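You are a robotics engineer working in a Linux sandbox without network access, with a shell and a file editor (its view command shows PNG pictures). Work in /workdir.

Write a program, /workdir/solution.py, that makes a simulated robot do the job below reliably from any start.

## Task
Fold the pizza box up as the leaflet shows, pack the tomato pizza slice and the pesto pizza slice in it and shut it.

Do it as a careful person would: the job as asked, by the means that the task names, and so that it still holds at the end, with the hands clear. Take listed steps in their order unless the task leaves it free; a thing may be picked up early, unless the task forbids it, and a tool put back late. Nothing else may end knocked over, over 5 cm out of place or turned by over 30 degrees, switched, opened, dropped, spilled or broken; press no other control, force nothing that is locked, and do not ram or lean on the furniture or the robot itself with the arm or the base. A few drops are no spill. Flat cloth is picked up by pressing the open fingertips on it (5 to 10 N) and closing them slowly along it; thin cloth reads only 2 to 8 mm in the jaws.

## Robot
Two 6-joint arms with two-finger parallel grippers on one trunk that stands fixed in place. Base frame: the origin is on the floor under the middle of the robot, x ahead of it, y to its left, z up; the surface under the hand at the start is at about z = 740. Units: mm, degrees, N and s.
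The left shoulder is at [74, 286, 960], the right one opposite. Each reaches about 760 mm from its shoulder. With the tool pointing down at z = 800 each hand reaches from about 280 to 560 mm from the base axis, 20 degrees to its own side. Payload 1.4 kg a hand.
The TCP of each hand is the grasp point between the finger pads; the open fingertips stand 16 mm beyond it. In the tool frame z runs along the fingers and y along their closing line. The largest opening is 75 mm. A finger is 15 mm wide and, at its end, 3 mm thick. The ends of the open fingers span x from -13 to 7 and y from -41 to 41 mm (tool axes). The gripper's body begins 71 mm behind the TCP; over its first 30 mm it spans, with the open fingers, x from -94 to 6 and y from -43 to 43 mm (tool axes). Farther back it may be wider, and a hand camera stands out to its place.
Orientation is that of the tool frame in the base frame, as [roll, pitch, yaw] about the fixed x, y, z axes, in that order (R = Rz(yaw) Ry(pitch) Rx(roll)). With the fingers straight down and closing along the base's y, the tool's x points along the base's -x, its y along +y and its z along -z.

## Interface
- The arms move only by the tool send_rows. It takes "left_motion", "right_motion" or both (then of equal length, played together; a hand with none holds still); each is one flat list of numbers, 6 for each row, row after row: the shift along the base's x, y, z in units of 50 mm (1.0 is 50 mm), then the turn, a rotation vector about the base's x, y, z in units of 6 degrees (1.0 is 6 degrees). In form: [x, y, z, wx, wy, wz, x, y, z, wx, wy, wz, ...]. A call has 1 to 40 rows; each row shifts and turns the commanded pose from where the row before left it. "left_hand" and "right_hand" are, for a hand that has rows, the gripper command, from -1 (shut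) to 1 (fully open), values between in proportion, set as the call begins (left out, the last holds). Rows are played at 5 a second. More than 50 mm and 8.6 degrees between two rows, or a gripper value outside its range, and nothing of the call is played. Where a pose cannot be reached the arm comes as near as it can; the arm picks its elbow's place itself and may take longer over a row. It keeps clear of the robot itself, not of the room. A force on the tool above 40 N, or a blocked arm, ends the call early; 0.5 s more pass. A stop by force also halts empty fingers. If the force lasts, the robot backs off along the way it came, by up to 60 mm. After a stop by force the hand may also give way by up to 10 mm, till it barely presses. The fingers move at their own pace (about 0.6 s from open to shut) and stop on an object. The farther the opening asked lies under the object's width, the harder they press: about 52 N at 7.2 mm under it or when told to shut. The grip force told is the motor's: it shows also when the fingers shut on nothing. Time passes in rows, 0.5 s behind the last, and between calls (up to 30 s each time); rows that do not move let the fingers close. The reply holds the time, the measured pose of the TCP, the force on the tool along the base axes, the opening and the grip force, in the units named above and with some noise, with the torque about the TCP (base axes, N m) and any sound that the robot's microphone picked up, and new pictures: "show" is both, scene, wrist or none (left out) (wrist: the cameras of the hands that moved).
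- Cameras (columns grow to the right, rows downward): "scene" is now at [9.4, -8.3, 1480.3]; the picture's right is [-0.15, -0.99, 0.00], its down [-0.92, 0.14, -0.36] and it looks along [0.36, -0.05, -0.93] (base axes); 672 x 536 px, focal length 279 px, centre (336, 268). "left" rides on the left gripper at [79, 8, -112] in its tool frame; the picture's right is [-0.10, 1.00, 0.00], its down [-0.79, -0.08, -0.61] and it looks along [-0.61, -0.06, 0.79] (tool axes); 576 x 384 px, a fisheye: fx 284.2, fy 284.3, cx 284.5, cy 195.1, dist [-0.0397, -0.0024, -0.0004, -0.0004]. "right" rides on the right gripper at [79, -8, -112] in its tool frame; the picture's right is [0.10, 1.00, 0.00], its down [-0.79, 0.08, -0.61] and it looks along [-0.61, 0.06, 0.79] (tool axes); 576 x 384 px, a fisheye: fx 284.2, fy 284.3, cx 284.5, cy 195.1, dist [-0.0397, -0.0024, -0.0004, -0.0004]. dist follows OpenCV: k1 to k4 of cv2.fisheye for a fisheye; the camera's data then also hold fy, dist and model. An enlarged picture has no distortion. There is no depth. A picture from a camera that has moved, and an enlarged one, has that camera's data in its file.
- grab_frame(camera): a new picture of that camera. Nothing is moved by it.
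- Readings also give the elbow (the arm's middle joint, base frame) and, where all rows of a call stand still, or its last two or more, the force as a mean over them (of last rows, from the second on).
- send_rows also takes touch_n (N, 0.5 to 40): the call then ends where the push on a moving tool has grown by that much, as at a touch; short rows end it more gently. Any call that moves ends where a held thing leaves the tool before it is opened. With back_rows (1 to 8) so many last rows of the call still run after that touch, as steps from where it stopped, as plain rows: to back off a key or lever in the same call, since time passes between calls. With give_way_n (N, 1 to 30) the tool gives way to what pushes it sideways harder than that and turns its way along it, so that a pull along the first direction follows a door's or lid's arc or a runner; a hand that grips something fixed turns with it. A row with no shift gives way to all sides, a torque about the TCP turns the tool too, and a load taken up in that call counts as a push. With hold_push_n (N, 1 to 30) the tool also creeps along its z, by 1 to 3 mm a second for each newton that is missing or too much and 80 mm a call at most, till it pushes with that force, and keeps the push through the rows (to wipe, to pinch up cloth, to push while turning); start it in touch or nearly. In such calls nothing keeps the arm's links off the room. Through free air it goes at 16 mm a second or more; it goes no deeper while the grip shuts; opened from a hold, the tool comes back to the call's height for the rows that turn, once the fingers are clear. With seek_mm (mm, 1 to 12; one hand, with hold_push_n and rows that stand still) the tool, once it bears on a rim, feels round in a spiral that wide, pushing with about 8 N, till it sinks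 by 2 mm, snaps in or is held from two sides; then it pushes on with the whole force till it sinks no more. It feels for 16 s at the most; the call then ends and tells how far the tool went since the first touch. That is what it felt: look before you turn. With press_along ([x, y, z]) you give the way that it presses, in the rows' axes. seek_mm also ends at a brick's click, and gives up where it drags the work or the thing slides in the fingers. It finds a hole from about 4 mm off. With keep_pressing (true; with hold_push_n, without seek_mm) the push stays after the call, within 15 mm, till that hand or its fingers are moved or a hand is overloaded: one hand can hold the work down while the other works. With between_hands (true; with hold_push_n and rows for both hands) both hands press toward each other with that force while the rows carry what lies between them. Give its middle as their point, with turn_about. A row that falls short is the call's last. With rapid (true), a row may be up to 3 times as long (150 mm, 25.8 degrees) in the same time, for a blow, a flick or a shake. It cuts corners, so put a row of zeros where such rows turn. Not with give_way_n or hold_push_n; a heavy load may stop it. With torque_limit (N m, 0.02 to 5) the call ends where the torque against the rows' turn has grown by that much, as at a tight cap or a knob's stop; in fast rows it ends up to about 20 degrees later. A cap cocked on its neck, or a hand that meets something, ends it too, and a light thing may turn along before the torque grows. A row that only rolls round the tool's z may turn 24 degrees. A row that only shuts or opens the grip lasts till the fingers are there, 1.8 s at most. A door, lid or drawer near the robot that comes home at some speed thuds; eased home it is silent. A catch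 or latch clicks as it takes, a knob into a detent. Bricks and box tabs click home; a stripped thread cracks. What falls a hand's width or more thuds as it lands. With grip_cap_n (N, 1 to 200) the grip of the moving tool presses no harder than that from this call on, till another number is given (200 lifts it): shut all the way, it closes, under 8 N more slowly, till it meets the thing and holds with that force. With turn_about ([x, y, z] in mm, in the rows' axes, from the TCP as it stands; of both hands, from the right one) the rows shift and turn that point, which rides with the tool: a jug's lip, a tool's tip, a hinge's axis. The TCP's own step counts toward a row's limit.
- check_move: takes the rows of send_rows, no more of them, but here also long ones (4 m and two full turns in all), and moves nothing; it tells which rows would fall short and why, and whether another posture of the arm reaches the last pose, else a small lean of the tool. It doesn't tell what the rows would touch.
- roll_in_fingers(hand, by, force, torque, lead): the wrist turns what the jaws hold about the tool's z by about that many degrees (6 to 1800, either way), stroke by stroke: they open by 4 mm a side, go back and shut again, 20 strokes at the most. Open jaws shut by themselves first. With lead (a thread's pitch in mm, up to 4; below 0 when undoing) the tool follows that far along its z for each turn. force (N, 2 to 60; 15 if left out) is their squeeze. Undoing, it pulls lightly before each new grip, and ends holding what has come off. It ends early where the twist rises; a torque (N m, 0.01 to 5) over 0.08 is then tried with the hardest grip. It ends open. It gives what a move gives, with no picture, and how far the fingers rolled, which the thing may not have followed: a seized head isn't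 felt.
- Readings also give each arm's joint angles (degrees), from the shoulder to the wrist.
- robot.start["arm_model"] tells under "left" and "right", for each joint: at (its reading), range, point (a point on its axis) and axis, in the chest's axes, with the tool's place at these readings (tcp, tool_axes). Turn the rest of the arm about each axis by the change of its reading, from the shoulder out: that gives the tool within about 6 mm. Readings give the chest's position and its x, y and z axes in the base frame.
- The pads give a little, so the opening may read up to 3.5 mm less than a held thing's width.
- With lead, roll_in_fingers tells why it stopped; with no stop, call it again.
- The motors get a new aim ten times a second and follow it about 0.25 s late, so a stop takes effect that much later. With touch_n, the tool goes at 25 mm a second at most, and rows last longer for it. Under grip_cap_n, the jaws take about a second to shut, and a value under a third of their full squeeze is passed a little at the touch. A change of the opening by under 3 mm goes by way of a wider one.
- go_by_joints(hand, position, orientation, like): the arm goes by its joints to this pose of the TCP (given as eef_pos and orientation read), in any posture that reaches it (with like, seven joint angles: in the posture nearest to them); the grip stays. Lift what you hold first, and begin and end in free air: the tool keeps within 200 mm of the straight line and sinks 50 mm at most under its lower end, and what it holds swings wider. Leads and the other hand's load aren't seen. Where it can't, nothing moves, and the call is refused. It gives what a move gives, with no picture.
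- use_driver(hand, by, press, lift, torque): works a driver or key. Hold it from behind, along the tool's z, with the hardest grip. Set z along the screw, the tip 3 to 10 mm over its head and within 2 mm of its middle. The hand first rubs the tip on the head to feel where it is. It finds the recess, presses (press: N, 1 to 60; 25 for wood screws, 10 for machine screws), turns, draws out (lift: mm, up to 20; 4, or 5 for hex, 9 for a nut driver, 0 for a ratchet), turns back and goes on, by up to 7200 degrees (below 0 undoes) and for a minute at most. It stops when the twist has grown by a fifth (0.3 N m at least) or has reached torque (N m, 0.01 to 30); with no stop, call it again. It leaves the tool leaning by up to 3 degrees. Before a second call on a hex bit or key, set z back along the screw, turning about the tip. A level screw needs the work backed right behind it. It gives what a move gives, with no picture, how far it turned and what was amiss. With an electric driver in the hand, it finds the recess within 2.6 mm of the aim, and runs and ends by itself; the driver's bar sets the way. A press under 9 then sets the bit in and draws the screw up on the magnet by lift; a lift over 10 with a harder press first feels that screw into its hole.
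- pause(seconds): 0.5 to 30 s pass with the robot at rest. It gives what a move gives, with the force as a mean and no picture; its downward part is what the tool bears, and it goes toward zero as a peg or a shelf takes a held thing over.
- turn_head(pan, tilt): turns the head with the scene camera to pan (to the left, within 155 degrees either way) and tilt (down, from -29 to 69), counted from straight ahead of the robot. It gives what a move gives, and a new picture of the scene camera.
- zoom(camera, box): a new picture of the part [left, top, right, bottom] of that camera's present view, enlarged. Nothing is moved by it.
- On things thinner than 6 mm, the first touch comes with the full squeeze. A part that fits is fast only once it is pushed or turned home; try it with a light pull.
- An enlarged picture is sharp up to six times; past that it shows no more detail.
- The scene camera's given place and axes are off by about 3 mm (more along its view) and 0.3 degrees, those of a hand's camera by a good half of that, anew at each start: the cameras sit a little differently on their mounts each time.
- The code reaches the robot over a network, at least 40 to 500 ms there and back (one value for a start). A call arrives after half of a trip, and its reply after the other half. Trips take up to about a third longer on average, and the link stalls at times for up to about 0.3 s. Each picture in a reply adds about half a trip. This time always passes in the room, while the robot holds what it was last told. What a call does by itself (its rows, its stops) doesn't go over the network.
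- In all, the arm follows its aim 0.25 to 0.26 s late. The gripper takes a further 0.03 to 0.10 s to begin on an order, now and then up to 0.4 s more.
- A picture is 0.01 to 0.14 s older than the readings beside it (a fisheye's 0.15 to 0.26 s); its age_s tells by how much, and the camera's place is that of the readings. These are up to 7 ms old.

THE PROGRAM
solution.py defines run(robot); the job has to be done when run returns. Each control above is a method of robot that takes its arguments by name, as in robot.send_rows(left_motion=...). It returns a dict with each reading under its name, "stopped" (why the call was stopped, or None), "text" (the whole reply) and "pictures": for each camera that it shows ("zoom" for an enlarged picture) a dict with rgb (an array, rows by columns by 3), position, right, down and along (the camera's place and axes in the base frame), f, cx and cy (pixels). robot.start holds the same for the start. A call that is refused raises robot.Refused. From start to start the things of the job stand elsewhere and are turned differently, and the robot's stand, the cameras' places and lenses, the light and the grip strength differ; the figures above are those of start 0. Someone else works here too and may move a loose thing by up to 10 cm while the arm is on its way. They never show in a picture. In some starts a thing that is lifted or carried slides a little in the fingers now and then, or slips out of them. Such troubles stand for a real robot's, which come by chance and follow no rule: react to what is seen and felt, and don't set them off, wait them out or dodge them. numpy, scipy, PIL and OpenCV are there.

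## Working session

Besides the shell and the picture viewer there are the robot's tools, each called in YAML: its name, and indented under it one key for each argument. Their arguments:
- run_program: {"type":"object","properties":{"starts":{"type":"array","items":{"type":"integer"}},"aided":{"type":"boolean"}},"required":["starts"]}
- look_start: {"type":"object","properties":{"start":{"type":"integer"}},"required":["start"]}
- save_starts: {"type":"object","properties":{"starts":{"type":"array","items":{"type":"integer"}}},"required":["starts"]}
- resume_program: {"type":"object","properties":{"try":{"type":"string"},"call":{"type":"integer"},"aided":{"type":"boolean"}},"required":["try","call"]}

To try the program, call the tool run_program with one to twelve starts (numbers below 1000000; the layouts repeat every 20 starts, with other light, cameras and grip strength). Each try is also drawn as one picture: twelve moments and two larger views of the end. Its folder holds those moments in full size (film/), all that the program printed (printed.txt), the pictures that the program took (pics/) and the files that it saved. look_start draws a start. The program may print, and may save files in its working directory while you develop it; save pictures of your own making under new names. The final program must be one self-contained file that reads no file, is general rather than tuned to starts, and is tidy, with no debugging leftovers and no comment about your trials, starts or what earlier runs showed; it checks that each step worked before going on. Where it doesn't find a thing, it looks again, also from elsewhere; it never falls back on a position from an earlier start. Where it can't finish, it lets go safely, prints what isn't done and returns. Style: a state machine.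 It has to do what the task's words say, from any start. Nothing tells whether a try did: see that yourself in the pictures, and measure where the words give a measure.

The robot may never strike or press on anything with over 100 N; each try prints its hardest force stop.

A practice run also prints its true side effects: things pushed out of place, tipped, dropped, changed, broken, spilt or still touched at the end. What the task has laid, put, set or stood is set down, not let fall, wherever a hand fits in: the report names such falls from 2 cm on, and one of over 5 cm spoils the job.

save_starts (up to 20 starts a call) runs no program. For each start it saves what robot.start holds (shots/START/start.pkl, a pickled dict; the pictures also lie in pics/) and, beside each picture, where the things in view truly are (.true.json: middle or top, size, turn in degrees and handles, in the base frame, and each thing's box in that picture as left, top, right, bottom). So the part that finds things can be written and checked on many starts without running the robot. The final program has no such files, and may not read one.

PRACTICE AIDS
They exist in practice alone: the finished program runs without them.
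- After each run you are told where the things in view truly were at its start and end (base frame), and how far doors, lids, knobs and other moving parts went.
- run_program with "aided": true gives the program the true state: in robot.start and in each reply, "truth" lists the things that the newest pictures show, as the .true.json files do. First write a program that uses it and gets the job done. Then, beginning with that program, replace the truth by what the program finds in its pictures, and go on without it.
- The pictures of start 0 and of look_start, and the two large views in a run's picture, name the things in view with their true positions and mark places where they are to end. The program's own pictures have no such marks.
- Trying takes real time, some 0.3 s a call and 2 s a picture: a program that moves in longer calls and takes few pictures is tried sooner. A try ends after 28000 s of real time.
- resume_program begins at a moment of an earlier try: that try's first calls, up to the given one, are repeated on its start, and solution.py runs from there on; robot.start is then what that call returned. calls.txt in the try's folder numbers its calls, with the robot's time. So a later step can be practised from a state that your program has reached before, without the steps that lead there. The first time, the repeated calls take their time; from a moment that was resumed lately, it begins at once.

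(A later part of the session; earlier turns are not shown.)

```bash
cd /workdir; rm -f dev/extra.py; ls; wc -l src/*; cat mk.py; cat src/a_geometry.py src/b_blank.py
```

```text
L
S
V
b.sh
dev
dev_v1
geo.py
m.png
mk.py
mont.py
pics
rect.py
runs
shots
solution.py
src
src_v1
start0
t
   99 src/a_geometry.py
  101 src/b_blank.py
  169 src/c_arm.py
  372 src/d_sight.py
   56 src/e_room.py
  151 src/f_motion.py
  126 src/g_places.py
  224 src/h_folds.py
  115 src/i_lid.py
    7 src/j_pack.py
  110 src/k_job.py
 1530 total
import sys,glob,base64,pickle,zlib,os,re
# mk.py final | mk.py dev [stop_at] [checkpoint files...]
s=''.join(open(f).read().strip('\n')+'\n\n\n' for f in sorted(glob.glob('src/*.py')))
if sys.argv[1]!='final':
    cps=[(re.search(r'cp_(.*)_\d+',f).group(1),pickle.load(open(f,'rb'))) for f in sys.argv[3:]]
    cp=base64.b64encode(zlib.compress(pickle.dumps(cps))) if cps else None
    s+='STOP_AT=%r\nCHECKPOINT=%r\n'%(sys.argv[2] if len(sys.argv)>2 else None,cp)+open('dev/dbg.py').read()+open('dev/trace.py').read()
    if os.path.exists('dev/extra.py'): s+=open('dev/extra.py').read()
open('solution.py','w').write(s.rstrip()+'\n')
compile(s,'solution.py','exec')
"""Folds a pizza box from its flat blank, packs two slices in it and shuts it.

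Units are mm, degrees and N. The box frame has its origin on the table under the
middle of the box's floor, +y toward the lid and +z up.
"""
import cmath
import itertools
import math
import re
from collections import Counter, namedtuple

import cv2
import numpy as np
from scipy.spatial.transform import Rotation


class Trouble(Exception):
    """A step did not go as planned."""


# --------------------------------------------------------------------------- geometry

X, Y, Z = np.eye(3)
HANDS = ('left', 'right')


def sin(degrees):
    return math.sin(math.radians(degrees))


def cos(degrees):
    return math.cos(math.radians(degrees))


def bearing(x, y):
    return math.degrees(math.atan2(y, x))


def wrap(degrees):
    return (degrees + 180) % 360 - 180


def vec(*values):
    return np.array(values, float)


def unit(v):
    return v / (np.linalg.norm(v, axis=-1, keepdims=True) + 1e-12)


def turn(axis, degrees):
    """Matrix of a turn about a unit axis."""
    x, y, z = axis
    k = np.array([[0, -z, y], [z, 0, -x], [-y, x, 0]])
    return np.eye(3) + sin(degrees) * k + (1 - cos(degrees)) * k @ k


def turn_vector(matrix):
    return np.degrees(Rotation.from_matrix(matrix).as_rotvec())


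def turn_matrix(vector):
    return Rotation.from_rotvec(np.radians(vector)).as_matrix()


class Frame(namedtuple('Frame', 'R t')):
    """A rigid placement: maps local points to its parent's frame."""

    def __call__(self, points):
        return np.asarray(points, float) @ self.R.T + self.t

    def __mul__(self, other):
        return Frame(self.R @ other.R, self(other.t))

    def inverse(self):
        return Frame(self.R.T, -self.t @ self.R)


def flat(x, y, yaw, z=0.0):
    return Frame(turn(Z, yaw), vec(x, y, z))


def swing(point, axis, degrees):
    """A turn about the line through a point."""
    R = turn(axis, degrees)
    return Frame(R, point - R @ point)


def between(a, b, share):
    return Frame(turn_matrix(turn_vector(b.R @ a.R.T) * share) @ a.R, a.t + (b.t - a.t) * share)


def apart(a, b):
    """Distance between two places on the table, with 2 mm for each degree."""
    return math.hypot(*(a.t - b.t)[:2], 2 * bearing(*(a.R.T @ b.R)[:2, 0]))


HOME = flat(0, 0, 0)

# --------------------------------------------------------------------------- the blank

HALF = 1.5


def mirror(outline):
    return [(-x, y) for x, y in outline[::-1]]


def symmetric(outline):
    return outline + mirror(outline)


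SIDE = [(81.5, -83.2), (118, -83.2), (118, 83.2), (81.5, 83.2)]
FRONT_EAR = [(84, -83.2), (84, -129.3), (106.5, -129.3), (116.2, -110), (116.2, -83.2)]
BACK_EAR = [(84, 83.2), (116.2, 83.2), (116.2, 108), (106.5, 127.6), (84, 127.6)]
WING = [(77, 130), (82, 131), (88, 135), (95, 143.5), (106, 161.5), (106, 268.8), (77, 280)]
SLOT = [(26, -81.7), (26, -77), (62.5, -77), (62.5, -81.7)]

Panel = namedtuple('Panel', 'parent hinge axis outline')
PANELS = {
    'base': Panel(None, None, None, symmetric([(81.5, -86.6), (81.5, 86.6)])),
    'side+': Panel('base', vec(81.5, 0, 0), -Y, SIDE),
    'side-': Panel('base', vec(-81.5, 0, 0), Y, mirror(SIDE)),
    'front ear+': Panel('side+', vec(100, -83.2, 0), -X, FRONT_EAR),
    'front ear-': Panel('side-', vec(-100, -83.2, 0), -X, mirror(FRONT_EAR)),
    'back ear+': Panel('side+', vec(100, 83.2, 0), X, BACK_EAR),
    'back ear-': Panel('side-', vec(-100, 83.2, 0), X, mirror(BACK_EAR)),
    'front': Panel('base', vec(0, -86.6, 0), -X,
                   symmetric([(82.5, -123.7), (82.5, -91), (81, -86.6)])),
    'top': Panel('front', vec(0, -123.7, 0), -X, symmetric([(78, -130.5), (78, -123.7)])),
    'inner': Panel('top', vec(0, -130.5, 0), -X, symmetric(
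        [(26, -164), (28, -167), (60, -167), (62, -164), (75, -164), (78, -130.5)])),
    'back': Panel('base', vec(0, 86.6, 0), X, symmetric([(81, 86.6), (81, 123.7)])),
    'lid': Panel('back', vec(0, 123.7, 0), X, symmetric([(77, 123.7), (77, 286.9)])),
    'wing+': Panel('lid', vec(77, 210, 0), -Y, WING),
    'wing-': Panel('lid', vec(-77, 210, 0), Y, mirror(WING)),
    'flap': Panel('lid', vec(0, 286.9, 0), X, symmetric([(71.5, 286.9), (60.3, 315.5)])),
}
NAMES = list(PANELS)
CREASES = NAMES[1:]


def lineage(name):
    """The creases that carry a panel, its own first."""
    return [name] + lineage(PANELS[name].parent) if PANELS[name].parent else []


def panel_frames(angles):
    """Where each panel's part of the flat pattern lies in the box frame."""
    frames = {'base': flat(0, 0, 0, HALF)}
    for name, angle in zip(CREASES, angles):
        panel = PANELS[name]
        frames[name] = frames[panel.parent] * swing(panel.hinge, panel.axis, angle)
    return list(frames.values())


class Pattern:
    """The flat pattern as a lookup table, and points along all of its edges."""
    CORNER, SCALE, GAP = vec(-125, -175), 4, 4.0

    def __init__(self):
        shapes = [(k, p.outline) for k, p in enumerate(PANELS.values())]
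        slots = [SLOT, mirror(SLOT)]
        self.table = np.full((500 * self.SCALE, 250 * self.SCALE), 255, np.uint8)
        for label, outline in shapes + [(255, slot) for slot in slots]:
            pixels = np.round((np.array(outline) - self.CORNER) * self.SCALE)
            cv2.fillPoly(self.table, [pixels.astype(np.int32)], label)
        rows = []
        for label, outline in shapes + [(0, slot) for slot in slots]:
            for a, b in zip(np.array(outline, float), np.roll(outline, -1, 0)):
                length, along = np.linalg.norm(b - a), unit(b - a)
                count = int(length / self.GAP - 0.2)
                rows += [[label, *(a + along * (1 + (i + 0.5) / count * (length - 2))), 0, *along, 0]
                         for i in range(count)]
        rows = np.array(rows)
        self.owner, self.points, self.along = rows[:, 0].astype(int), rows[:, 1:4], rows[:, 4:7]
        self.outward = np.cross(self.along, Z)
        self.carries = np.array([[c in lineage(n) for c in CREASES] for n in NAMES])

    def label(self, xy):
        index = (xy - self.CORNER) * self.SCALE + 0.5
        index = np.clip(index, 0, vec(*self.table.shape[::-1]) - 1).astype(int)
        return self.table[index[..., 1], index[..., 0]]

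    def cast(self, frames, eye, rays, skip=None, panels=None):
        """How far along each ray the first panel lies, and which it is (-1 for none)."""
        reach, which = np.full(len(rays), np.inf), np.full(len(rays), -1)
        for k in range(len(frames)) if panels is None else panels:
            start, way = frames[k].inverse()(eye), rays @ frames[k].R
            for face in (-HALF, 0, HALF):
                s = (face - start[2]) / (way[:, 2] + 1e-9)
                hit = (self.label(start[:2] + s[:, None] * way[:, :2]) == k) & (s > 0) & (s < reach)
                if skip is not None:
                    hit &= skip != k
                reach[hit], which[hit] = s[hit], k
        return reach, which


PATTERN = Pattern()
```

```bash
cd /workdir; cat src/c_arm.py src/f_motion.py
```

```text
# --------------------------------------------------------------------------- the arms

TIP = vec(0, 0, 16)
OPEN = 75.0
JOINTS = [0, 1, 3, 4, 5, 6]
STIFFNESS = vec(80, 80, 80, 10, 10, 10)
PLAY = vec(0.33, 0.15, 0.12, 0.1, 0.22, 0.5)
DRAG = vec(0.16, 0.35, 0.25, 0.15, 0.2, 0.2)
SAG = vec(0, 0.06, 0.25, 0.5, 0.5, 1.5)
MOST_GIVE = 130
HAND = np.array([(x, side * y, z) for side in (-1, 1) for x, y, z in (
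    (0, 41, 0), (-25, 45, -25), (6, 43, -87), (-45, 43, -87), (-94, 43, -87), (-94, 43, -117),
    (95, 22, -112), (95, 22, -150), (0, 40, -182), (-85, 40, -182))], float)

Pose = namedtuple('Pose', 'R t push at', defaults=(None, vec(0, 0, 0)))
Pose.__doc__ = """Tool axes, the middle between the fingertips, and a push made at a tool point."""


def placed(frame, pose):
    push = None if pose.push is None else frame.R @ pose.push
    return Pose(frame.R @ pose.R, frame(pose.t), push, pose.at)


def raised(pose, height):
    return Pose(pose.R, pose.t + Z * height)


def drawn_back(pose, distance):
    return Pose(pose.R, pose.t - pose.R @ Z * distance)


def down(yaw, lean=0):
    """Tool axes with the fingers down, closing along y at yaw 0, the wrist leaning toward +y."""
    return turn(-X, lean) @ turn(Z, yaw) @ np.diag([-1.0, 1, -1])


class Chain:
    """Kinematics of one arm, from the base frame to the middle between the fingertips."""

    def __init__(self, model, chest):
        self.zero = np.array(model['at'])[JOINTS]
        self.limits = np.array(model['range'])[JOINTS]
        self.axes = unit(np.array(model['axis'])[JOINTS]) @ chest.R.T
        self.points = chest(np.array(model['point'])[JOINTS])
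        u, _, v = np.linalg.svd(np.array(model['tool_axes']).T)
        self.tool = chest * Frame(u @ v, model['tcp'] + u @ v @ TIP)
        roll = self.axes[5]
        self.wrist = self.points[5] + roll * ((self.points[4] - self.points[5]) @ roll)
        self.wrist_in_tool = self.tool.inverse()(self.wrist)
        self.ahead = np.cross(self.axes[1], Z)
        self.upright = np.cross(self.axes[4], self.axes[1])

    def forward(self, q):
        """The tool's frame, and each joint's axis and a point on it."""
        frame, axes, points = HOME, [], []
        for axis, point, angle in zip(self.axes, self.points, q - self.zero):
            axes.append(frame.R @ axis)
            points.append(frame(point))
            frame = frame * swing(point, axis, angle)
        return frame * self.tool, np.array(axes), np.array(points)

    def inverse(self, pose):
        """Joint angles for a pose, and their least margin to a limit (below 0: out of reach)."""
        def planar(v):
            return complex(v @ self.ahead, v[2])

        def angle(c):
            return math.degrees(cmath.phase(c))

        origin, pitch_axis, roll_axis = self.points[0], self.axes[1], self.axes[5]
        wrist = pose.t + pose.R @ self.wrist_in_tool - origin
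        pan = wrap(bearing(*self.ahead[:2]) - bearing(*wrist[:2]))
        back = turn(Z, pan)
        R = back @ pose.R @ self.tool.R.T
        spindle = R @ roll_axis
        sway = math.degrees(math.asin(roll_axis @ pitch_axis)
                            - math.asin(max(-1, min(1, spindle @ pitch_axis))))
        pitch = angle(planar(self.upright) / (planar(spindle) + 1e-9))
        rest = (turn(pitch_axis, pitch) @ turn(self.axes[4], sway)).T @ R @ self.axes[4]
        roll = bearing(rest @ self.axes[4], rest @ np.cross(roll_axis, self.axes[4]))
        shoulder, elbow, fore, centre = (planar(p - origin) for p in (*self.points[1:4], self.wrist))
        goal = planar(back @ wrist) - (centre - fore) * cmath.rect(1, -math.radians(pitch)) - shoulder
        upper, lower = elbow - shoulder, fore - elbow
        bend = (abs(goal) ** 2 - abs(upper) ** 2 - abs(lower) ** 2) / (2 * abs(upper) * abs(lower))
        flex = math.degrees(math.acos(max(-1, min(1, bend)))) + angle(lower / upper)
        lift = angle((upper + lower * cmath.rect(1, -math.radians(flex))) / goal)
        middle = self.limits.mean(1)
        change = vec(-pan * self.axes[0, 2], lift, flex, pitch - lift - flex, sway, roll)
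        q = middle + wrap(self.zero + change - middle)
        return q, min(self.margin(q), (0.95 - bend) * 60)

    def margin(self, q):
        return np.minimum(q - self.limits[:, 0], self.limits[:, 1] - q).min()

    def nearest(self, pose):
        """A pose at the same place, turned as little as the joints' limits demand."""
        for _ in range(8):
            q, margin = self.inverse(pose)
            if margin > 2:
                break
            pose = Pose(self.forward(np.clip(q, self.limits[:, 0] + 5, self.limits[:, 1] - 5))[0].R, pose.t)
        return pose

    def give(self, q, pose):
        """How far the joints trail their command under a pose's push, and the tool with them."""
        tool, axes, points = self.forward(q)
        angles = np.degrees(np.cross(axes, tool(pose.at) - points) @ pose.push / 1000 / STIFFNESS)
        return angles, np.linalg.norm(self.forward(q + angles)[0](-TIP) - tool(-TIP))

    def sag(self, q):
        """How far the links hang below what the motors read."""
        tool, axes, points = self.forward(q)
        weights = (((points[1] + points[2]) / 2, 15, 1), ((points[2] + points[3]) / 2, 10, 2),
                   (points[4], 4, 3), (tool((-20, 0, -126)), 9, 5))
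        load = sum(-np.cross(axes, centre - points)[:, 2] * weight * (np.arange(6) <= link)
                   for centre, weight, link in weights)
        return SAG * load / 1000


class Arm:
    """What is known of one arm: its readings, its last command and the slack in its joints."""

    def __init__(self, name, start):
        self.name = name
        self.chain = Chain(start['arm_model'][name], Frame(np.eye(3), vec(0, 0, start['chest position'][2])))
        self.q = np.array(start[name + '_joint angles'])[JOINTS]
        self.slack = np.zeros(6)
        self.lead, self.trim, self.aimed = np.zeros(6), np.zeros(6), self.q
        self.lens_shift = np.zeros(3)
        self.read(start)
        self.command = self.reading

    def read(self, reply):
        R = Rotation.from_euler('xyz', reply[self.name + '_orientation'], degrees=True).as_matrix()
        self.reading = Frame(R, reply[self.name + '_eef_pos'] + R @ TIP)
        self.width = reply[self.name + '_grip_width']
        self.squeeze = reply[self.name + '_grasp_force']
        self.follow(self.chain.inverse(self.reading)[0])

    def follow(self, q):
        """The links trail the motors within the joints' play."""
        self.slack = np.clip(self.slack - (q - self.q), -PLAY, PLAY)
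        self.q = q

    def links(self, offsets):
        return self.q + self.slack + self.chain.sag(self.q) + offsets


    def command_for(self, pose, offsets):
        """The command that brings the true tool to a pose, through slack, drag and softness."""
        q, margin = self.chain.inverse(pose)
        if margin < 0:
            raise Trouble('a pose of the %s hand is out of reach' % self.name)
        q = q - offsets - self.chain.sag(q) + self.trim
        if pose.push is None:
            extra = self.lead = np.clip(self.lead + 4 * (q - self.aimed), -PLAY - DRAG, PLAY + DRAG)
        else:
            extra, distance = self.chain.give(q, pose)
            extra, self.lead = extra * min(1, MOST_GIVE / (distance + 1e-9)), np.zeros(6)
        self.aimed = q
        return self.chain.forward(np.clip(q + extra, *(self.chain.limits + (1, -1)).T))[0]

    def pushing(self):
        """The force that the fingertips exert, from how far the joints trail their command."""
        tool, axes, points = self.chain.forward(self.q)
        weight = 1 / (DRAG * STIFFNESS)
        levers = np.cross(axes, tool.t - points) / 1000
        torques = np.radians(self.chain.inverse(self.command)[0] - self.q) * STIFFNESS
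        return np.linalg.lstsq(levers * weight[:, None], torques * weight, rcond=None)[0]
# --------------------------------------------------------------------------- moving

PARKED = {'left': Pose(down(35), vec(230, 500, 960)), 'right': Pose(down(-35), vec(230, -500, 960))}


class Body:
    """Moves the hands through poses and keeps the belief up to date."""

    def __init__(self, robot):
        self.robot = robot
        self.arms = {hand: Arm(hand, robot.start) for hand in HANDS}
        pictures = {name: Picture(data) for name, data in robot.start['pictures'].items()}
        self.belief = Belief(self.arms, pictures)
        self.room = None
        self.heard = ''
        for hand, arm in self.arms.items():
            arm.lens_shift = find_lens_shift(pictures[hand], arm.reading, arm.width)

    def take(self, reply):
        for hand, arm in self.arms.items():
            before = arm.q
            arm.read(reply)
            moved = np.abs(arm.q - before)
            drift = min(0.07, 0.02 * moved.max()) + 0.003 * moved
            self.belief.loosen(OFFSETS[hand], drift * vec(1, 1, 1, 2, 2, 2))
        self.heard += ' '.join(re.findall(r'heard:.*', reply['text']))
        return reply

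    def pause(self, seconds):
        if seconds:
            self.take(self.robot.pause(seconds=seconds))

    def rows(self, hand, commands, step, angle):
        rows, last = [], self.arms[hand].command
        for goal in commands:
            count = max(1, math.ceil(np.linalg.norm(goal(-TIP) - last(-TIP)) / step),
                        math.ceil(np.linalg.norm(turn_vector(goal.R @ last.R.T)) / angle))
            rows += [between(last, goal, (i + 1) / count) for i in range(count)]
            last = goal
        return rows or [last]

    def send(self, plans, count, options):
        for hand, plan in plans.items():
            arm, rows = self.arms[hand], []
            for i in range(count):
                goal = plan[min(i, len(plan) - 1)]
                rows += [*(goal(-TIP) - arm.command(-TIP)) / 50, *turn_vector(goal.R @ arm.command.R.T) / 6]
                arm.command = goal
                if i < len(plan) - 1:
                    arm.follow(arm.chain.inverse(goal)[0])
            options[hand + '_motion'] = [float(v) for v in rows]
        return self.take(self.robot.send_rows(**options))

    def move(self, step=20, angle=6, still=0, widths=None, cap=None, show=None, **ways):
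        """Plays each hand's list of poses in the base frame; widths are set as the move begins."""
        plans = {hand: [self.arms[hand].command_for(pose, self.belief.x[OFFSETS[hand]]) for pose in poses]
                 for hand, poses in ways.items()}
        options = {hand + '_hand': max(-1.0, min(1.0, float(2 * width / OPEN - 1)))
                   for hand, width in (widths or {}).items()}
        if cap:
            options['grip_cap_n'] = cap
        for _ in range(20):
            plans = {hand: self.rows(hand, plan, step + 0.01, angle + 0.01) for hand, plan in plans.items()}
            count = max(map(len, plans.values())) + still
            played = min(count, 40)
            reply = self.send(plans, played, dict(options, show=show) if show and played == count else options)
            options = {}
            if reply['stopped']:
                for hand, arm in self.arms.items():
                    plans.setdefault(hand, [arm.command])
                    arm.command = arm.reading
                if 'left the tool' not in reply['stopped']:
                    raise Trouble('the arm stopped: %s' % reply['stopped'])
                played = int(re.search(r'\d+', reply['stopped']).group()) - 1
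            elif 'out of reach' in reply['text']:
                for hand in plans:
                    self.arms[hand].command = self.arms[hand].reading
                raise Trouble('the arm fell short of a pose')
            elif played == count:
                return reply
            plans = {hand: plan[played:] or plan[-1:] for hand, plan in plans.items()}
        raise Trouble('a move keeps being stopped')

    def do(self, hand, site, *poses, width=None, **options):
        """Moves one hand through poses given in a site's frame."""
        return self.move(widths=None if width is None else {hand: width},
                         **{hand: [placed(site, pose) for pose in poses]}, **options)

    def reach(self, site, tries=3, **ways):
        """Moves to poses, and then trims off what the joints' friction has left undone."""
        ways = {hand: [placed(site, pose._replace(push=0 * Z) if pose.push is None else pose) for pose in poses]
                for hand, poses in ways.items()}
        for attempt in range(tries):
            self.move(step=6, angle=3, **ways)
            ways = {hand: poses[-1:] for hand, poses in ways.items()}
            misses = {hand: np.linalg.norm(pose.t - self.belief.tool(hand).t) for hand, (pose,) in ways.items()}
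            if max(misses.values()) < 1.5 or attempt == tries - 1:
                return
            for hand, (pose,) in ways.items():
                arm = self.arms[hand]
                miss = arm.chain.inverse(pose)[0] - arm.links(self.belief.x[OFFSETS[hand]])
                arm.trim = arm.trim + np.clip(miss, -2, 2) * (misses[hand] > 1)

    def here(self, hand, site=HOME):
        return Pose(*(site.inverse() * self.belief.tool(hand)))

    def lift_off(self, hand, height=55):
        self.arms[hand].trim = np.zeros(6)
        here, chain = self.here(hand), self.arms[hand].chain
        self.do(hand, HOME, chain.nearest(raised(here, 4)), chain.nearest(raised(here, height)), step=12)

    def route(self, hand, goal, floor):
        """Poses from here to a goal, by the joints, over a floor and clear of tall things."""
        chain = self.arms[hand].chain

        def cleared(pose):
            pose = chain.nearest(Pose(pose.R, pose.t + Z * max(0, floor - pose.t[2])))
            while self.room and pose.t[0] > 280 and self.room.hits(Frame(pose.R, pose.t)(HAND)):
                pose = chain.nearest(Pose(pose.R, pose.t - 10 * X + 2 * Z))
            return pose

        ends = [cleared(self.belief.tool(hand)), cleared(goal)]
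        first, last = (chain.inverse(p)[0] for p in ends)
        count = math.ceil(np.abs(last - first).max() / 8)
        way = [chain.forward(first + (last - first) * (i + 1) / count)[0] for i in range(count - 1)]
        return [pose for pose in [ends[0], *map(cleared, way), ends[1]] if chain.inverse(pose)[1] > 0] + [goal]

    def floor(self):
        """A height for the fingertips that clears the box."""
        return self.belief.box.t[2] + max(60, self.belief.edges()[:, 2].max() + 30)

    def park(self, *hands):
        for hand in hands:
            if np.linalg.norm(self.here(hand).t - PARKED[hand].t) > 60:
                self.move(step=45, angle=8, **{hand: self.route(hand, PARKED[hand], max(860, self.floor()))})

    def look(self, hand, reply=None):
        reply = reply or self.move(show='wrist', **{hand: []})
        picture = Picture(reply['pictures'][hand])
        if self.belief.update(hand, picture) is None:
            raise Trouble('the %s camera does not show the box as expected' % hand)
        return picture

    def approach(self, hand, pose, width, floor=None):
        """Brings a hand to a pose in the box frame and looks whether the box is still there."""
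        box = self.belief.box
        way = self.route(hand, placed(box, pose), floor or self.floor())
        self.look(hand, self.do(hand, HOME, *way, width=width, cap=200, step=40, angle=8, still=2, show='wrist'))
        if apart(box, self.belief.box) > 45:
            raise Trouble('the box has been moved')
```

```bash
cd /workdir; cat src/d_sight.py src/e_room.py
```

```text
# --------------------------------------------------------------------------- seeing


class Picture:
    """A picture with its lens and the place that the readings give for its camera."""

    def __init__(self, data):
        self.data = data
        self.frame = Frame(np.array([data['right'], data['down'], data['along']]).T,
                           np.array(data['position']))
        self.rgb = cv2.GaussianBlur(data['rgb'].astype(np.float32), (0, 0), 0.8)
        self.size = vec(*self.rgb.shape[1::-1])
        self.focal = vec(data['f'], data.get('fy', data['f']))
        self.centre = vec(data['cx'], data['cy'])
        self.fisheye = data.get('model') == 'fisheye'

    def stretch(self, angle):
        return 1 + sum(k * angle ** (2 * i + 2) for i, k in enumerate(self.data['dist']))

    def project(self, points):
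        """Pixels of points given in the camera's frame."""
        if not self.fisheye:
            return points[..., :2] / np.maximum(points[..., 2:], 1) * self.focal + self.centre
        radius = np.linalg.norm(points[..., :2], axis=-1, keepdims=True) + 1e-9
        angle = np.arctan2(radius, points[..., 2:])
        return points[..., :2] / radius * angle * self.stretch(angle) * self.focal + self.centre

    def rays(self, pixels):
        flat_ = (pixels - self.centre) / self.focal
        if not self.fisheye:
            return unit(np.concatenate([flat_, np.ones_like(flat_[..., :1])], -1))
        radius = np.linalg.norm(flat_, axis=-1, keepdims=True) + 1e-9
        angle = radius
        for _ in range(4):
            angle = radius / self.stretch(angle)
        return np.concatenate([flat_ / radius * np.sin(angle), np.cos(angle)], -1)

    def shows(self, pixels, border=3):
        return ((pixels > border) & (pixels < self.size - 1 - border)).all(-1)

    def sample(self, pixels):
        """Colours at pixels; black outside the picture."""
        grid = pixels.reshape(len(pixels), -1, 2).astype(np.float32)
        colours = cv2.remap(self.rgb, grid, None, cv2.INTER_LINEAR, borderValue=0)
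        return colours.reshape(pixels.shape[:-1] + (3,))


def image_normals(view, points, along, outward):
    """Pixels of edge points, and the unit normals of the edges there, pointing outward."""
    pixels = view(points)
    normals = unit((view(points + 0.3 * along) - pixels)[:, ::-1] * (1, -1))
    side = np.sign(((view(points + 0.3 * outward) - pixels) * normals).sum(1))
    return pixels, normals * side[:, None]


def find_lens_shift(picture, tool, width):
    """How far a hand's camera sits from its given place, from the outline of the fingers."""
    rows = []
    for side in (-1, 1):
        for f in np.linspace(0.05, 1, 10):
            rows.append([(6, side * (width / 2 + 3 + 4.1 * f), -1 - 23 * f), (0, side * 0.18, -1), side * Y])
            rows.append([(-6 - 16 * f, side * (width / 2 + 0.2 - 0.45 * f), -1 - 23 * f), (-0.7, 0, -1), -side * Y])
        rows += [[(6, side * (width / 2 + y), -0.2), Y, Z] for y in (1.2, 1.5, 1.8)]
    points, along, outward = np.array(rows, float).transpose(1, 0, 2)
    to_camera = picture.frame.inverse() * tool
    shift = np.zeros(3)
    for reach in (12, 6, 3, 2):
        def view(p):
            return picture.project(to_camera(p - shift))
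        pixels, normals = image_normals(view, points, along, outward)
        steps = np.arange(-reach - 1, reach + 1.1, 0.25)
        light = picture.sample(pixels[:, None] + normals[:, None] * steps[:, None]).mean(2)
        rise = (light[:, 8:] - light[:, :-8]) * (light[:, :-8] < 90)
        peak = rise.max(1)
        near = np.abs(np.arange(rise.shape[1]) - rise.argmax(1)[:, None]) < 8
        mass = np.maximum(rise - 0.6 * peak[:, None], 0) * near
        offset = mass @ steps[4:-4] / (mass.sum(1) + 1e-9)
        slope = np.stack([((view(points - 0.1 * v) - pixels) * normals).sum(1) * 10 for v in np.eye(3)], 1)
        change = np.zeros(3)
        for i in range(5):
            weight = (peak > 10) / (1 + ((offset - slope @ change) / max(0.4, reach / 3 / (1 + i))) ** 2)
            change = np.linalg.solve(slope.T @ (slope * weight[:, None]) + 0.02 * np.eye(3),
                                     slope.T @ (weight * offset) - 0.02 * shift)
        shift = shift + change
    return shift


def chroma(colours):
    """Log ratios of red to green and of green to blue, which shade does not change."""
    return -np.diff(np.log(colours + 8), axis=-1)


def redness(colours):
    return chroma(colours[..., :2])[..., 0]


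def table_chroma(picture):
    """The green of the table in a picture."""
    colours = picture.rgb[::4, ::4].reshape(-1, 3)
    red, green = chroma(colours[colours.max(1) > 70]).T
    chosen = (green - red > 0.12) & (red < 0.02) & (green > -0.05) & (green < 0.3)
    return vec(np.median(red[chosen]), np.median(green[chosen])) if chosen.sum() > 100 else vec(-0.1, 0.12)


class Palette:
    """Tells card from table in one camera's pictures, by the ratio of red to green."""

    def __init__(self, picture):
        self.table = float(table_chroma(picture)[0])
        self.card = self.table + 0.3

    def learn(self, colours):
        """Takes the two hues from colours of which most are card or table."""
        hues = redness(colours[colours.max(-1) > 70])
        card, table = self.card, self.table
        for _ in range(4):
            parts = [hues[np.abs(hues - hue) < (card - table) / 2] for hue in (card, table)]
            if min(map(len, parts)) < 40:
                return
            card, table = map(np.median, parts)
        if card - table > 0.2:
            self.card, self.table = float(card), float(table)

    def level(self, colours):
        """1 for the card's hue, -1 for the table's."""
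        return (2 * redness(colours) - self.card - self.table) / (self.card - self.table)

    def classes(self, colours):
        """1 for card, -1 for table, 0 for anything else."""
        level, lit = self.level(colours), colours.max(-1) > 50
        return lit * (((level > 0.35) & (level < 3)).astype(int) - ((level < -0.5) & (level > -2.2)))


class Fit(namedtuple('Fit', 'x P index agree judged')):
    def good(self, share=0.6):
        return self.agree.sum() >= max(30, share * self.judged.sum())


FAR, NEAR = (36, 22, 12, 6, 3, 3), (14, 8, 4, 3)
PLACE, ANGLES = slice(0, 4), slice(4, 18)
OFFSETS = {'left': slice(18, 24), 'right': slice(24, 30), 'scene': slice(30, 36)}


class Belief:
    """Kalman estimate of the box's place, its crease angles and each camera's errors."""

    def __init__(self, arms, pictures):
        self.arms = arms
        self.x = np.zeros(36)
        self.x[3] = 740
        joints = [0.5, 0.8, 1.2, 1.3, 1.2, 1.5]
        self.P = np.diag(np.r_[300, 300, 90, 1, [0.3] * 14, joints, joints, 3, 3, 3, [0.3] * 3] ** 2)
        self.palettes = {name: Palette(pictures[name]) for name in OFFSETS}

    @property
    def box(self):
        return flat(*self.x[PLACE])

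    def angle(self, name):
        return self.x[4 + CREASES.index(name)]

    def doubt(self, name):
        k = 4 + CREASES.index(name)
        return math.sqrt(self.P[k, k])

    def expect(self, name, angle, doubt):
        """Forget what was known of a crease and start from a guess."""
        k = 4 + CREASES.index(name)
        self.P[k], self.P[:, k] = 0, 0
        self.x[k], self.P[k, k] = angle, doubt ** 2

    def loosen(self, part, doubts):
        self.P[part, part] += np.diag(np.square(doubts))

    def unsettle(self, names, doubt):
        self.loosen(ANGLES, [doubt * (name in names) for name in CREASES])

    def panel(self, name):
        return panel_frames(self.x[ANGLES])[NAMES.index(name)]

    def edges(self):
        """Points along the panels' edges, in the box frame."""
        R, t = (np.array(part)[PATTERN.owner] for part in zip(*panel_frames(self.x[ANGLES])))
        return np.einsum('nij,nj->ni', R, PATTERN.points) + t

    def tool(self, hand):
        arm = self.arms[hand]
        return arm.chain.forward(arm.links(self.x[OFFSETS[hand]]))[0]

    def camera(self, name, picture, x):
        """The camera's true frame, and its twist (turn, shift at the origin) per unit of error."""
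        errors = x[OFFSETS[name]]
        if name == 'scene':
            frame = Frame(turn_matrix(errors[3:]) @ picture.frame.R, picture.frame.t + errors[:3])
            turns = np.r_[np.zeros((3, 3)), np.radians(np.eye(3))]
            return frame, turns, np.r_[np.eye(3), np.cross(frame.t, turns[3:])]
        arm = self.arms[name]
        tool, axes, points = arm.chain.forward(arm.links(errors))
        mount = arm.reading.inverse() * picture.frame
        turns = np.radians(axes)
        return tool * Frame(mount.R, mount.t + arm.lens_shift), turns, np.cross(points, turns)

    def outline(self, name, picture, x):
        """The model's edge points that the camera sees, in the box frame, and what lies behind."""
        frames = panel_frames(x[ANGLES])
        to_camera = self.camera(name, picture, x)[0].inverse() * flat(*x[PLACE])
        eye = to_camera.inverse().t
        R, t = (np.array(part)[PATTERN.owner] for part in zip(*frames))
        local = np.einsum('nji,nj->ni', R, eye - t) - PATTERN.points
        facing = (local * PATTERN.outward).sum(1) > 0
        own = PATTERN.points + Z * (HALF * np.sign(local[:, 2]) * np.where(facing, -1, 1))[:, None]
        points = np.einsum('nij,nj->ni', R, own) + t
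        seen = to_camera(points)
        k = np.flatnonzero(picture.shows(picture.project(seen)) & (seen[:, 2] > 20))
        points, rays = points[k], points[k] - eye
        along, outward = (np.einsum('nij,nj->ni', R[k], v[k]) for v in (PATTERN.along, PATTERN.outward))
        aside = unit(np.cross(rays, along))
        aside *= np.sign((aside * outward).sum(1))[:, None]
        distance = np.linalg.norm(rays, axis=1)
        beside = [rays + d * aside for d in (-0.7, 1, 1 + 5 * distance[:, None] / picture.focal[0])]
        reach, _ = PATTERN.cast(frames, eye, np.concatenate(beside), np.tile(PATTERN.owner[k], 3))
        gap = (reach.reshape(3, -1) - 1) * distance
        keep = (gap[0] > -2) & (gap[1:].min(0) > 8)
        on_table = np.isinf(gap[1:]).all(0)
        keep &= on_table | np.isfinite(gap[1:]).all(0)
        return k[keep], own[k][keep], along[keep], aside[keep], facing[k][keep], on_table[keep]

    def linearise(self, name, picture, x, index, own, normals):
        """Where edge points fall along their image normals, and its slope to the state."""
        frames, box = panel_frames(x[ANGLES]), flat(*x[PLACE])
        camera, turns, shifts = self.camera(name, picture, x)
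        owner = PATTERN.owner[index]
        R, t = (np.array(part)[owner] for part in zip(*frames))
        points = box(np.einsum('nij,nj->ni', R, own) + t)
        to_camera = camera.inverse()

        def across(p):
            return (picture.project(to_camera(p)) * normals).sum(1)

        value = across(points)
        pull = np.stack([across(points + 0.1 * v) - value for v in np.eye(3)], 1) * 10
        moment = np.cross(points, pull)
        slope = np.zeros((len(points), len(x)))
        slope[:, [0, 1, 3]] = pull
        slope[:, 2] = np.radians(np.cross(points - box.t, pull)[:, 2])
        hinges = [(box * f, PANELS[c]) for f, c in zip(frames[1:], CREASES)]
        axes = np.radians([f.R @ p.axis for f, p in hinges])
        pivots = np.array([f(p.hinge) for f, p in hinges])
        slope[:, ANGLES] = (moment @ axes.T + pull @ np.cross(pivots, axes).T) * PATTERN.carries[owner]
        slope[:, OFFSETS[name]] = -(moment @ turns.T + pull @ shifts.T)
        return value, slope, points

    def find_edges(self, name, picture, pixels, normals, reach):
        """Where card gives way to table along each normal: offset, found, and judgeable."""
        palette = self.palettes[name]
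        steps = np.arange(-reach - 3, reach + 3.1, 0.5)
        colours = picture.sample(pixels[:, None] + normals[:, None] * steps[:, None])
        palette.learn(colours[:, [0, -1]])
        kind = palette.classes(colours)
        tint = colours[..., 0] - colours[..., 1] * math.exp((palette.card + palette.table) / 2)
        drop = tint[:, 4:-8] - tint[:, 8:-4]
        score = drop * ((kind[:, :-12] == 1) & (kind[:, 12:] == -1))
        best = np.clip((score / (1 + (steps[6:-6] / reach) ** 2)).argmax(1), 1, score.shape[1] - 2)
        before, peak, after = (drop[np.arange(len(best)), best + d] for d in (-1, 0, 1))
        fine = np.clip(0.5 * (before - after) / np.minimum(before - 2 * peak + after, -1e-6), -1, 1)
        found = score[np.arange(len(best)), best] > 4
        return steps[6:-6][best] + 0.5 * fine, found, (kind[:, 0] != 0) & (kind[:, -1] != 0)

    def fit(self, name, picture, start=None, reaches=FAR):
        """Best state for a picture: the state, its covariance, and which edge points agree."""
        x = (self.x if start is None else start).copy()
        prior = np.linalg.inv(self.P)
        for reach in reaches:
            index, own, along, aside, facing, on_table = self.outline(name, picture, x)
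            index, own, along, aside, facing = (v[on_table] for v in (index, own, along, aside, facing))
            if len(index) < 10:
                return Fit(self.x, self.P, index, np.zeros(len(index), bool), np.zeros(len(index), bool))
            box, to_camera = flat(*x[PLACE]), self.camera(name, picture, x)[0].inverse()
            points = self.linearise(name, picture, x, index, own, np.zeros(2))[2]
            pixels, normals = image_normals(lambda p: picture.project(to_camera(p)), points,
                                            along @ box.R.T, aside @ box.R.T)
            offset, found, judged = self.find_edges(name, picture, pixels, normals, reach)
            goal = (pixels * normals).sum(1) + offset
            for i in range(3):
                value, slope, _ = self.linearise(name, picture, x, index, own, normals)
                miss, spread = goal - value, max(0.7, reach / 4 / (1 + i / 2))
                weight = found * np.where(facing, 0.1, 0.3) / (spread * (1 + (miss / spread) ** 2)) ** 2
                information = slope.T @ (slope * weight[:, None]) + prior
                x = x + np.linalg.solve(information, slope.T @ (weight * miss) - prior @ (x - self.x))
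        agree = found & (np.abs(miss) < 1.5)
        return Fit(x, np.linalg.inv(information), index, agree, judged | agree)

    def search(self, name, picture, radius, turns):
        """The state with the box moved to where its silhouette best matches the picture."""
        cell, x = 2.5, self.x.copy()
        camera, box = self.camera(name, picture, x)[0], self.box

        def grid(half):
            steps = np.arange(-round(half / cell), round(half / cell) + 1) * cell
            return np.stack([*np.meshgrid(steps, steps + 70), np.full((len(steps),) * 2, HALF)], -1)

        seen = camera.inverse()(box(grid(300 + radius)))
        kind = self.palettes[name].classes(picture.sample(picture.project(seen))) * (seen[..., 2] > 20)
        kind, points, eye = kind.astype(np.float32), grid(300), box.inverse()(camera.t)
        which = PATTERN.cast(panel_frames(x[ANGLES]), eye, points.reshape(-1, 3) - eye)[1]
        shape = (which >= 0).reshape(points.shape[:2]).astype(np.float32)
        band = np.ones((11, 11), np.uint8)
        template = 2 * shape - 0.8 * cv2.erode(shape, band) - cv2.dilate(shape, band)
        middle, best = (len(shape) - 1) / 2, (-np.inf,)
        for yaw in turns:
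            spin = cv2.getRotationMatrix2D((middle, middle), -float(yaw), 1)
            turned = cv2.warpAffine(template, spin, template.shape)
            score = (3 * cv2.matchTemplate(kind, turned, cv2.TM_CCORR)
                     - cv2.matchTemplate(np.abs(kind), np.abs(turned), cv2.TM_CCORR))
            _, peak, _, where = cv2.minMaxLoc(score)
            best = max(best, (peak, yaw, where))
        moved = box * flat(*(np.array(best[2]) - (len(score) - 1) / 2) * cell, 0) * swing(70 * Y, Z, best[1])
        x[:3] = *moved.t[:2], x[2] + best[1]
        return x

    def mismatch(self, name, picture, x):
        """How many sampled pixels show card where the state has table, or the reverse."""
        pixels = np.stack(np.meshgrid(*(np.arange(2, size - 2, 4.0) for size in picture.size)), -1).reshape(-1, 2)
        kind = self.palettes[name].classes(picture.sample(pixels[None])[0])
        camera = flat(*x[PLACE]).inverse() * self.camera(name, picture, x)[0]
        which = PATTERN.cast(panel_frames(x[ANGLES]), camera.t, picture.rays(pixels[kind != 0]) @ camera.R.T)[1]
        return int(((which >= 0) != (kind[kind != 0] > 0)).sum())

    def settle(self, name, picture, fit):
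        """Tries other angles for each crease that is in doubt."""
        for k, crease in enumerate(CREASES, ANGLES.start):
            if self.doubt(crease) > 15:
                starts = [np.where(np.arange(len(fit.x)) == k, angle, fit.x) for angle in range(0, 121, 10)]
                start = min(starts, key=lambda x: self.mismatch(name, picture, x))
                fit = min(fit, self.fit(name, picture, start, NEAR), key=lambda f: self.mismatch(name, picture, f.x))
        return fit

    def find(self, name, picture, middle):
        """Looks for the box all round a place, turned any way."""
        x, P = self.x.copy(), self.P.copy()
        self.x[:3] = middle
        self.x = self.search(name, picture, 260, range(-180, 180, 4))
        self.P[:3], self.P[:, :3] = 0, 0
        self.loosen(PLACE, [10, 10, 4, 0])
        fit = self.update(name, picture)
        if fit is None:
            self.x, self.P = x, P
        return fit

    def update(self, name, picture):
        """Takes in a picture. Returns the fit, or None if the box is not recognised in it."""
        bent = np.abs(self.x[ANGLES]) > 3
        self.loosen(ANGLES, bent * 1.5)
        known = self.P.copy()
        fit = self.settle(name, picture, self.fit(name, picture))
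        if not fit.good(0.8):
            self.loosen(ANGLES, bent * 10)
            self.loosen(OFFSETS[name], [0.5] * 6)
            self.loosen(PLACE, [3, 3, 1, 0])
            fit = max(fit, self.fit(name, picture), key=lambda f: f.agree.sum() - 8 * (f is not fit))
        if not fit.good():
            start = self.search(name, picture, 130, range(-36, 37, 3))
            fit = self.fit(name, picture, start, NEAR)
            if not fit.good() or (fit.x - self.x) @ np.linalg.solve(self.P, fit.x - self.x) > 30:
                self.loosen(PLACE, [60, 60, 20, 0])
                fit = self.fit(name, picture, start, NEAR)
            fit = self.settle(name, picture, fit)
        self.P = known
        if not fit.good():
            return None
        self.x, self.P = fit.x, fit.P
        return fit
# --------------------------------------------------------------------------- the table top


def square(cells):
    return np.ones((cells, cells), np.uint8)


def morph(mask, operation, cells):
    return cv2.morphologyEx(mask.astype(np.uint8), operation, square(cells)) > 0


class Room:
    """The table's extent and the heights of what stands on it, from the scene camera."""
    CORNER, CELL, SHAPE = vec(100, -600), 5, (160, 280)
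    LOW, TALL = 40, 280

    def __init__(self, belief, picture):
        self.level = belief.box.t[2]
        cells = np.stack(np.meshgrid(*map(np.arange, self.SHAPE), indexing='ij'), -1)
        points = np.dstack([self.CORNER + cells * self.CELL, np.full(self.SHAPE, self.level)])
        camera = belief.camera('scene', picture, belief.x)[0]
        colours = picture.sample(picture.project(camera.inverse()(points)))
        tint = chroma(colours) - table_chroma(picture)
        eye = belief.box.inverse()(camera.t)
        rays = belief.box.inverse()(points.reshape(-1, 3)) - eye
        card = PATTERN.cast(panel_frames(belief.x[ANGLES]), eye, rays)[1].reshape(self.SHAPE) >= 0
        bare = morph(np.linalg.norm(tint, axis=-1) < 0.07, cv2.MORPH_OPEN, 3)
        dark = colours.max(-1) < 0.55 * np.median(colours.max(-1)[bare])
        dark = morph(morph(dark, cv2.MORPH_OPEN, 5), cv2.MORPH_DILATE, 3)
        _, parts, sizes, _ = cv2.connectedComponentsWithStats(bare.astype(np.uint8))
        bare &= sizes[parts, cv2.CC_STAT_AREA] > 1000
        table = cv2.fillConvexPoly(np.zeros(self.SHAPE, np.uint8),
                                   cv2.convexHull(np.argwhere(bare)[:, ::-1].astype(np.int32)), 1)
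        self.inside = cv2.distanceTransform(table, cv2.DIST_L2, 3) * self.CELL
        bare |= morph(card, cv2.MORPH_DILATE, 5)
        things = morph((table > 0) & ~bare & ~dark, cv2.MORPH_OPEN, 5)
        pale = things & (np.linalg.norm(tint, axis=-1) < 0.2)
        tall = morph(morph(pale, cv2.MORPH_OPEN, 3), cv2.MORPH_CLOSE, 21)
        tall = morph(morph(tall, cv2.MORPH_OPEN, 15), cv2.MORPH_DILATE, 15) & tall
        for row in range(self.SHAPE[0] // 4, 0, -1):
            things[row - 1] |= things[row] & ~bare[row - 1]
        rise = np.cumsum(np.maximum.accumulate(tall), 0) * self.CELL * 2.5
        heights = np.where(rise > 0, np.minimum(self.LOW + rise, self.TALL), things * self.LOW)
        self.heights = cv2.dilate(heights.astype(np.float32), square(5))

    def cells(self, points):
        index = np.round((points[..., :2] - self.CORNER) / self.CELL).astype(int)
        return tuple(np.moveaxis(np.clip(index, 0, np.array(self.SHAPE) - 1), -1, 0))

    def hits(self, points):
        """How many of the points lie in something that stands on the table."""
        heights = self.heights[self.cells(points)]
        return int(((heights > 0) & (points[..., 2] < self.level + heights)).sum())

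    def holds(self, box):
        return self.inside[self.cells(box.t)] > 50
```

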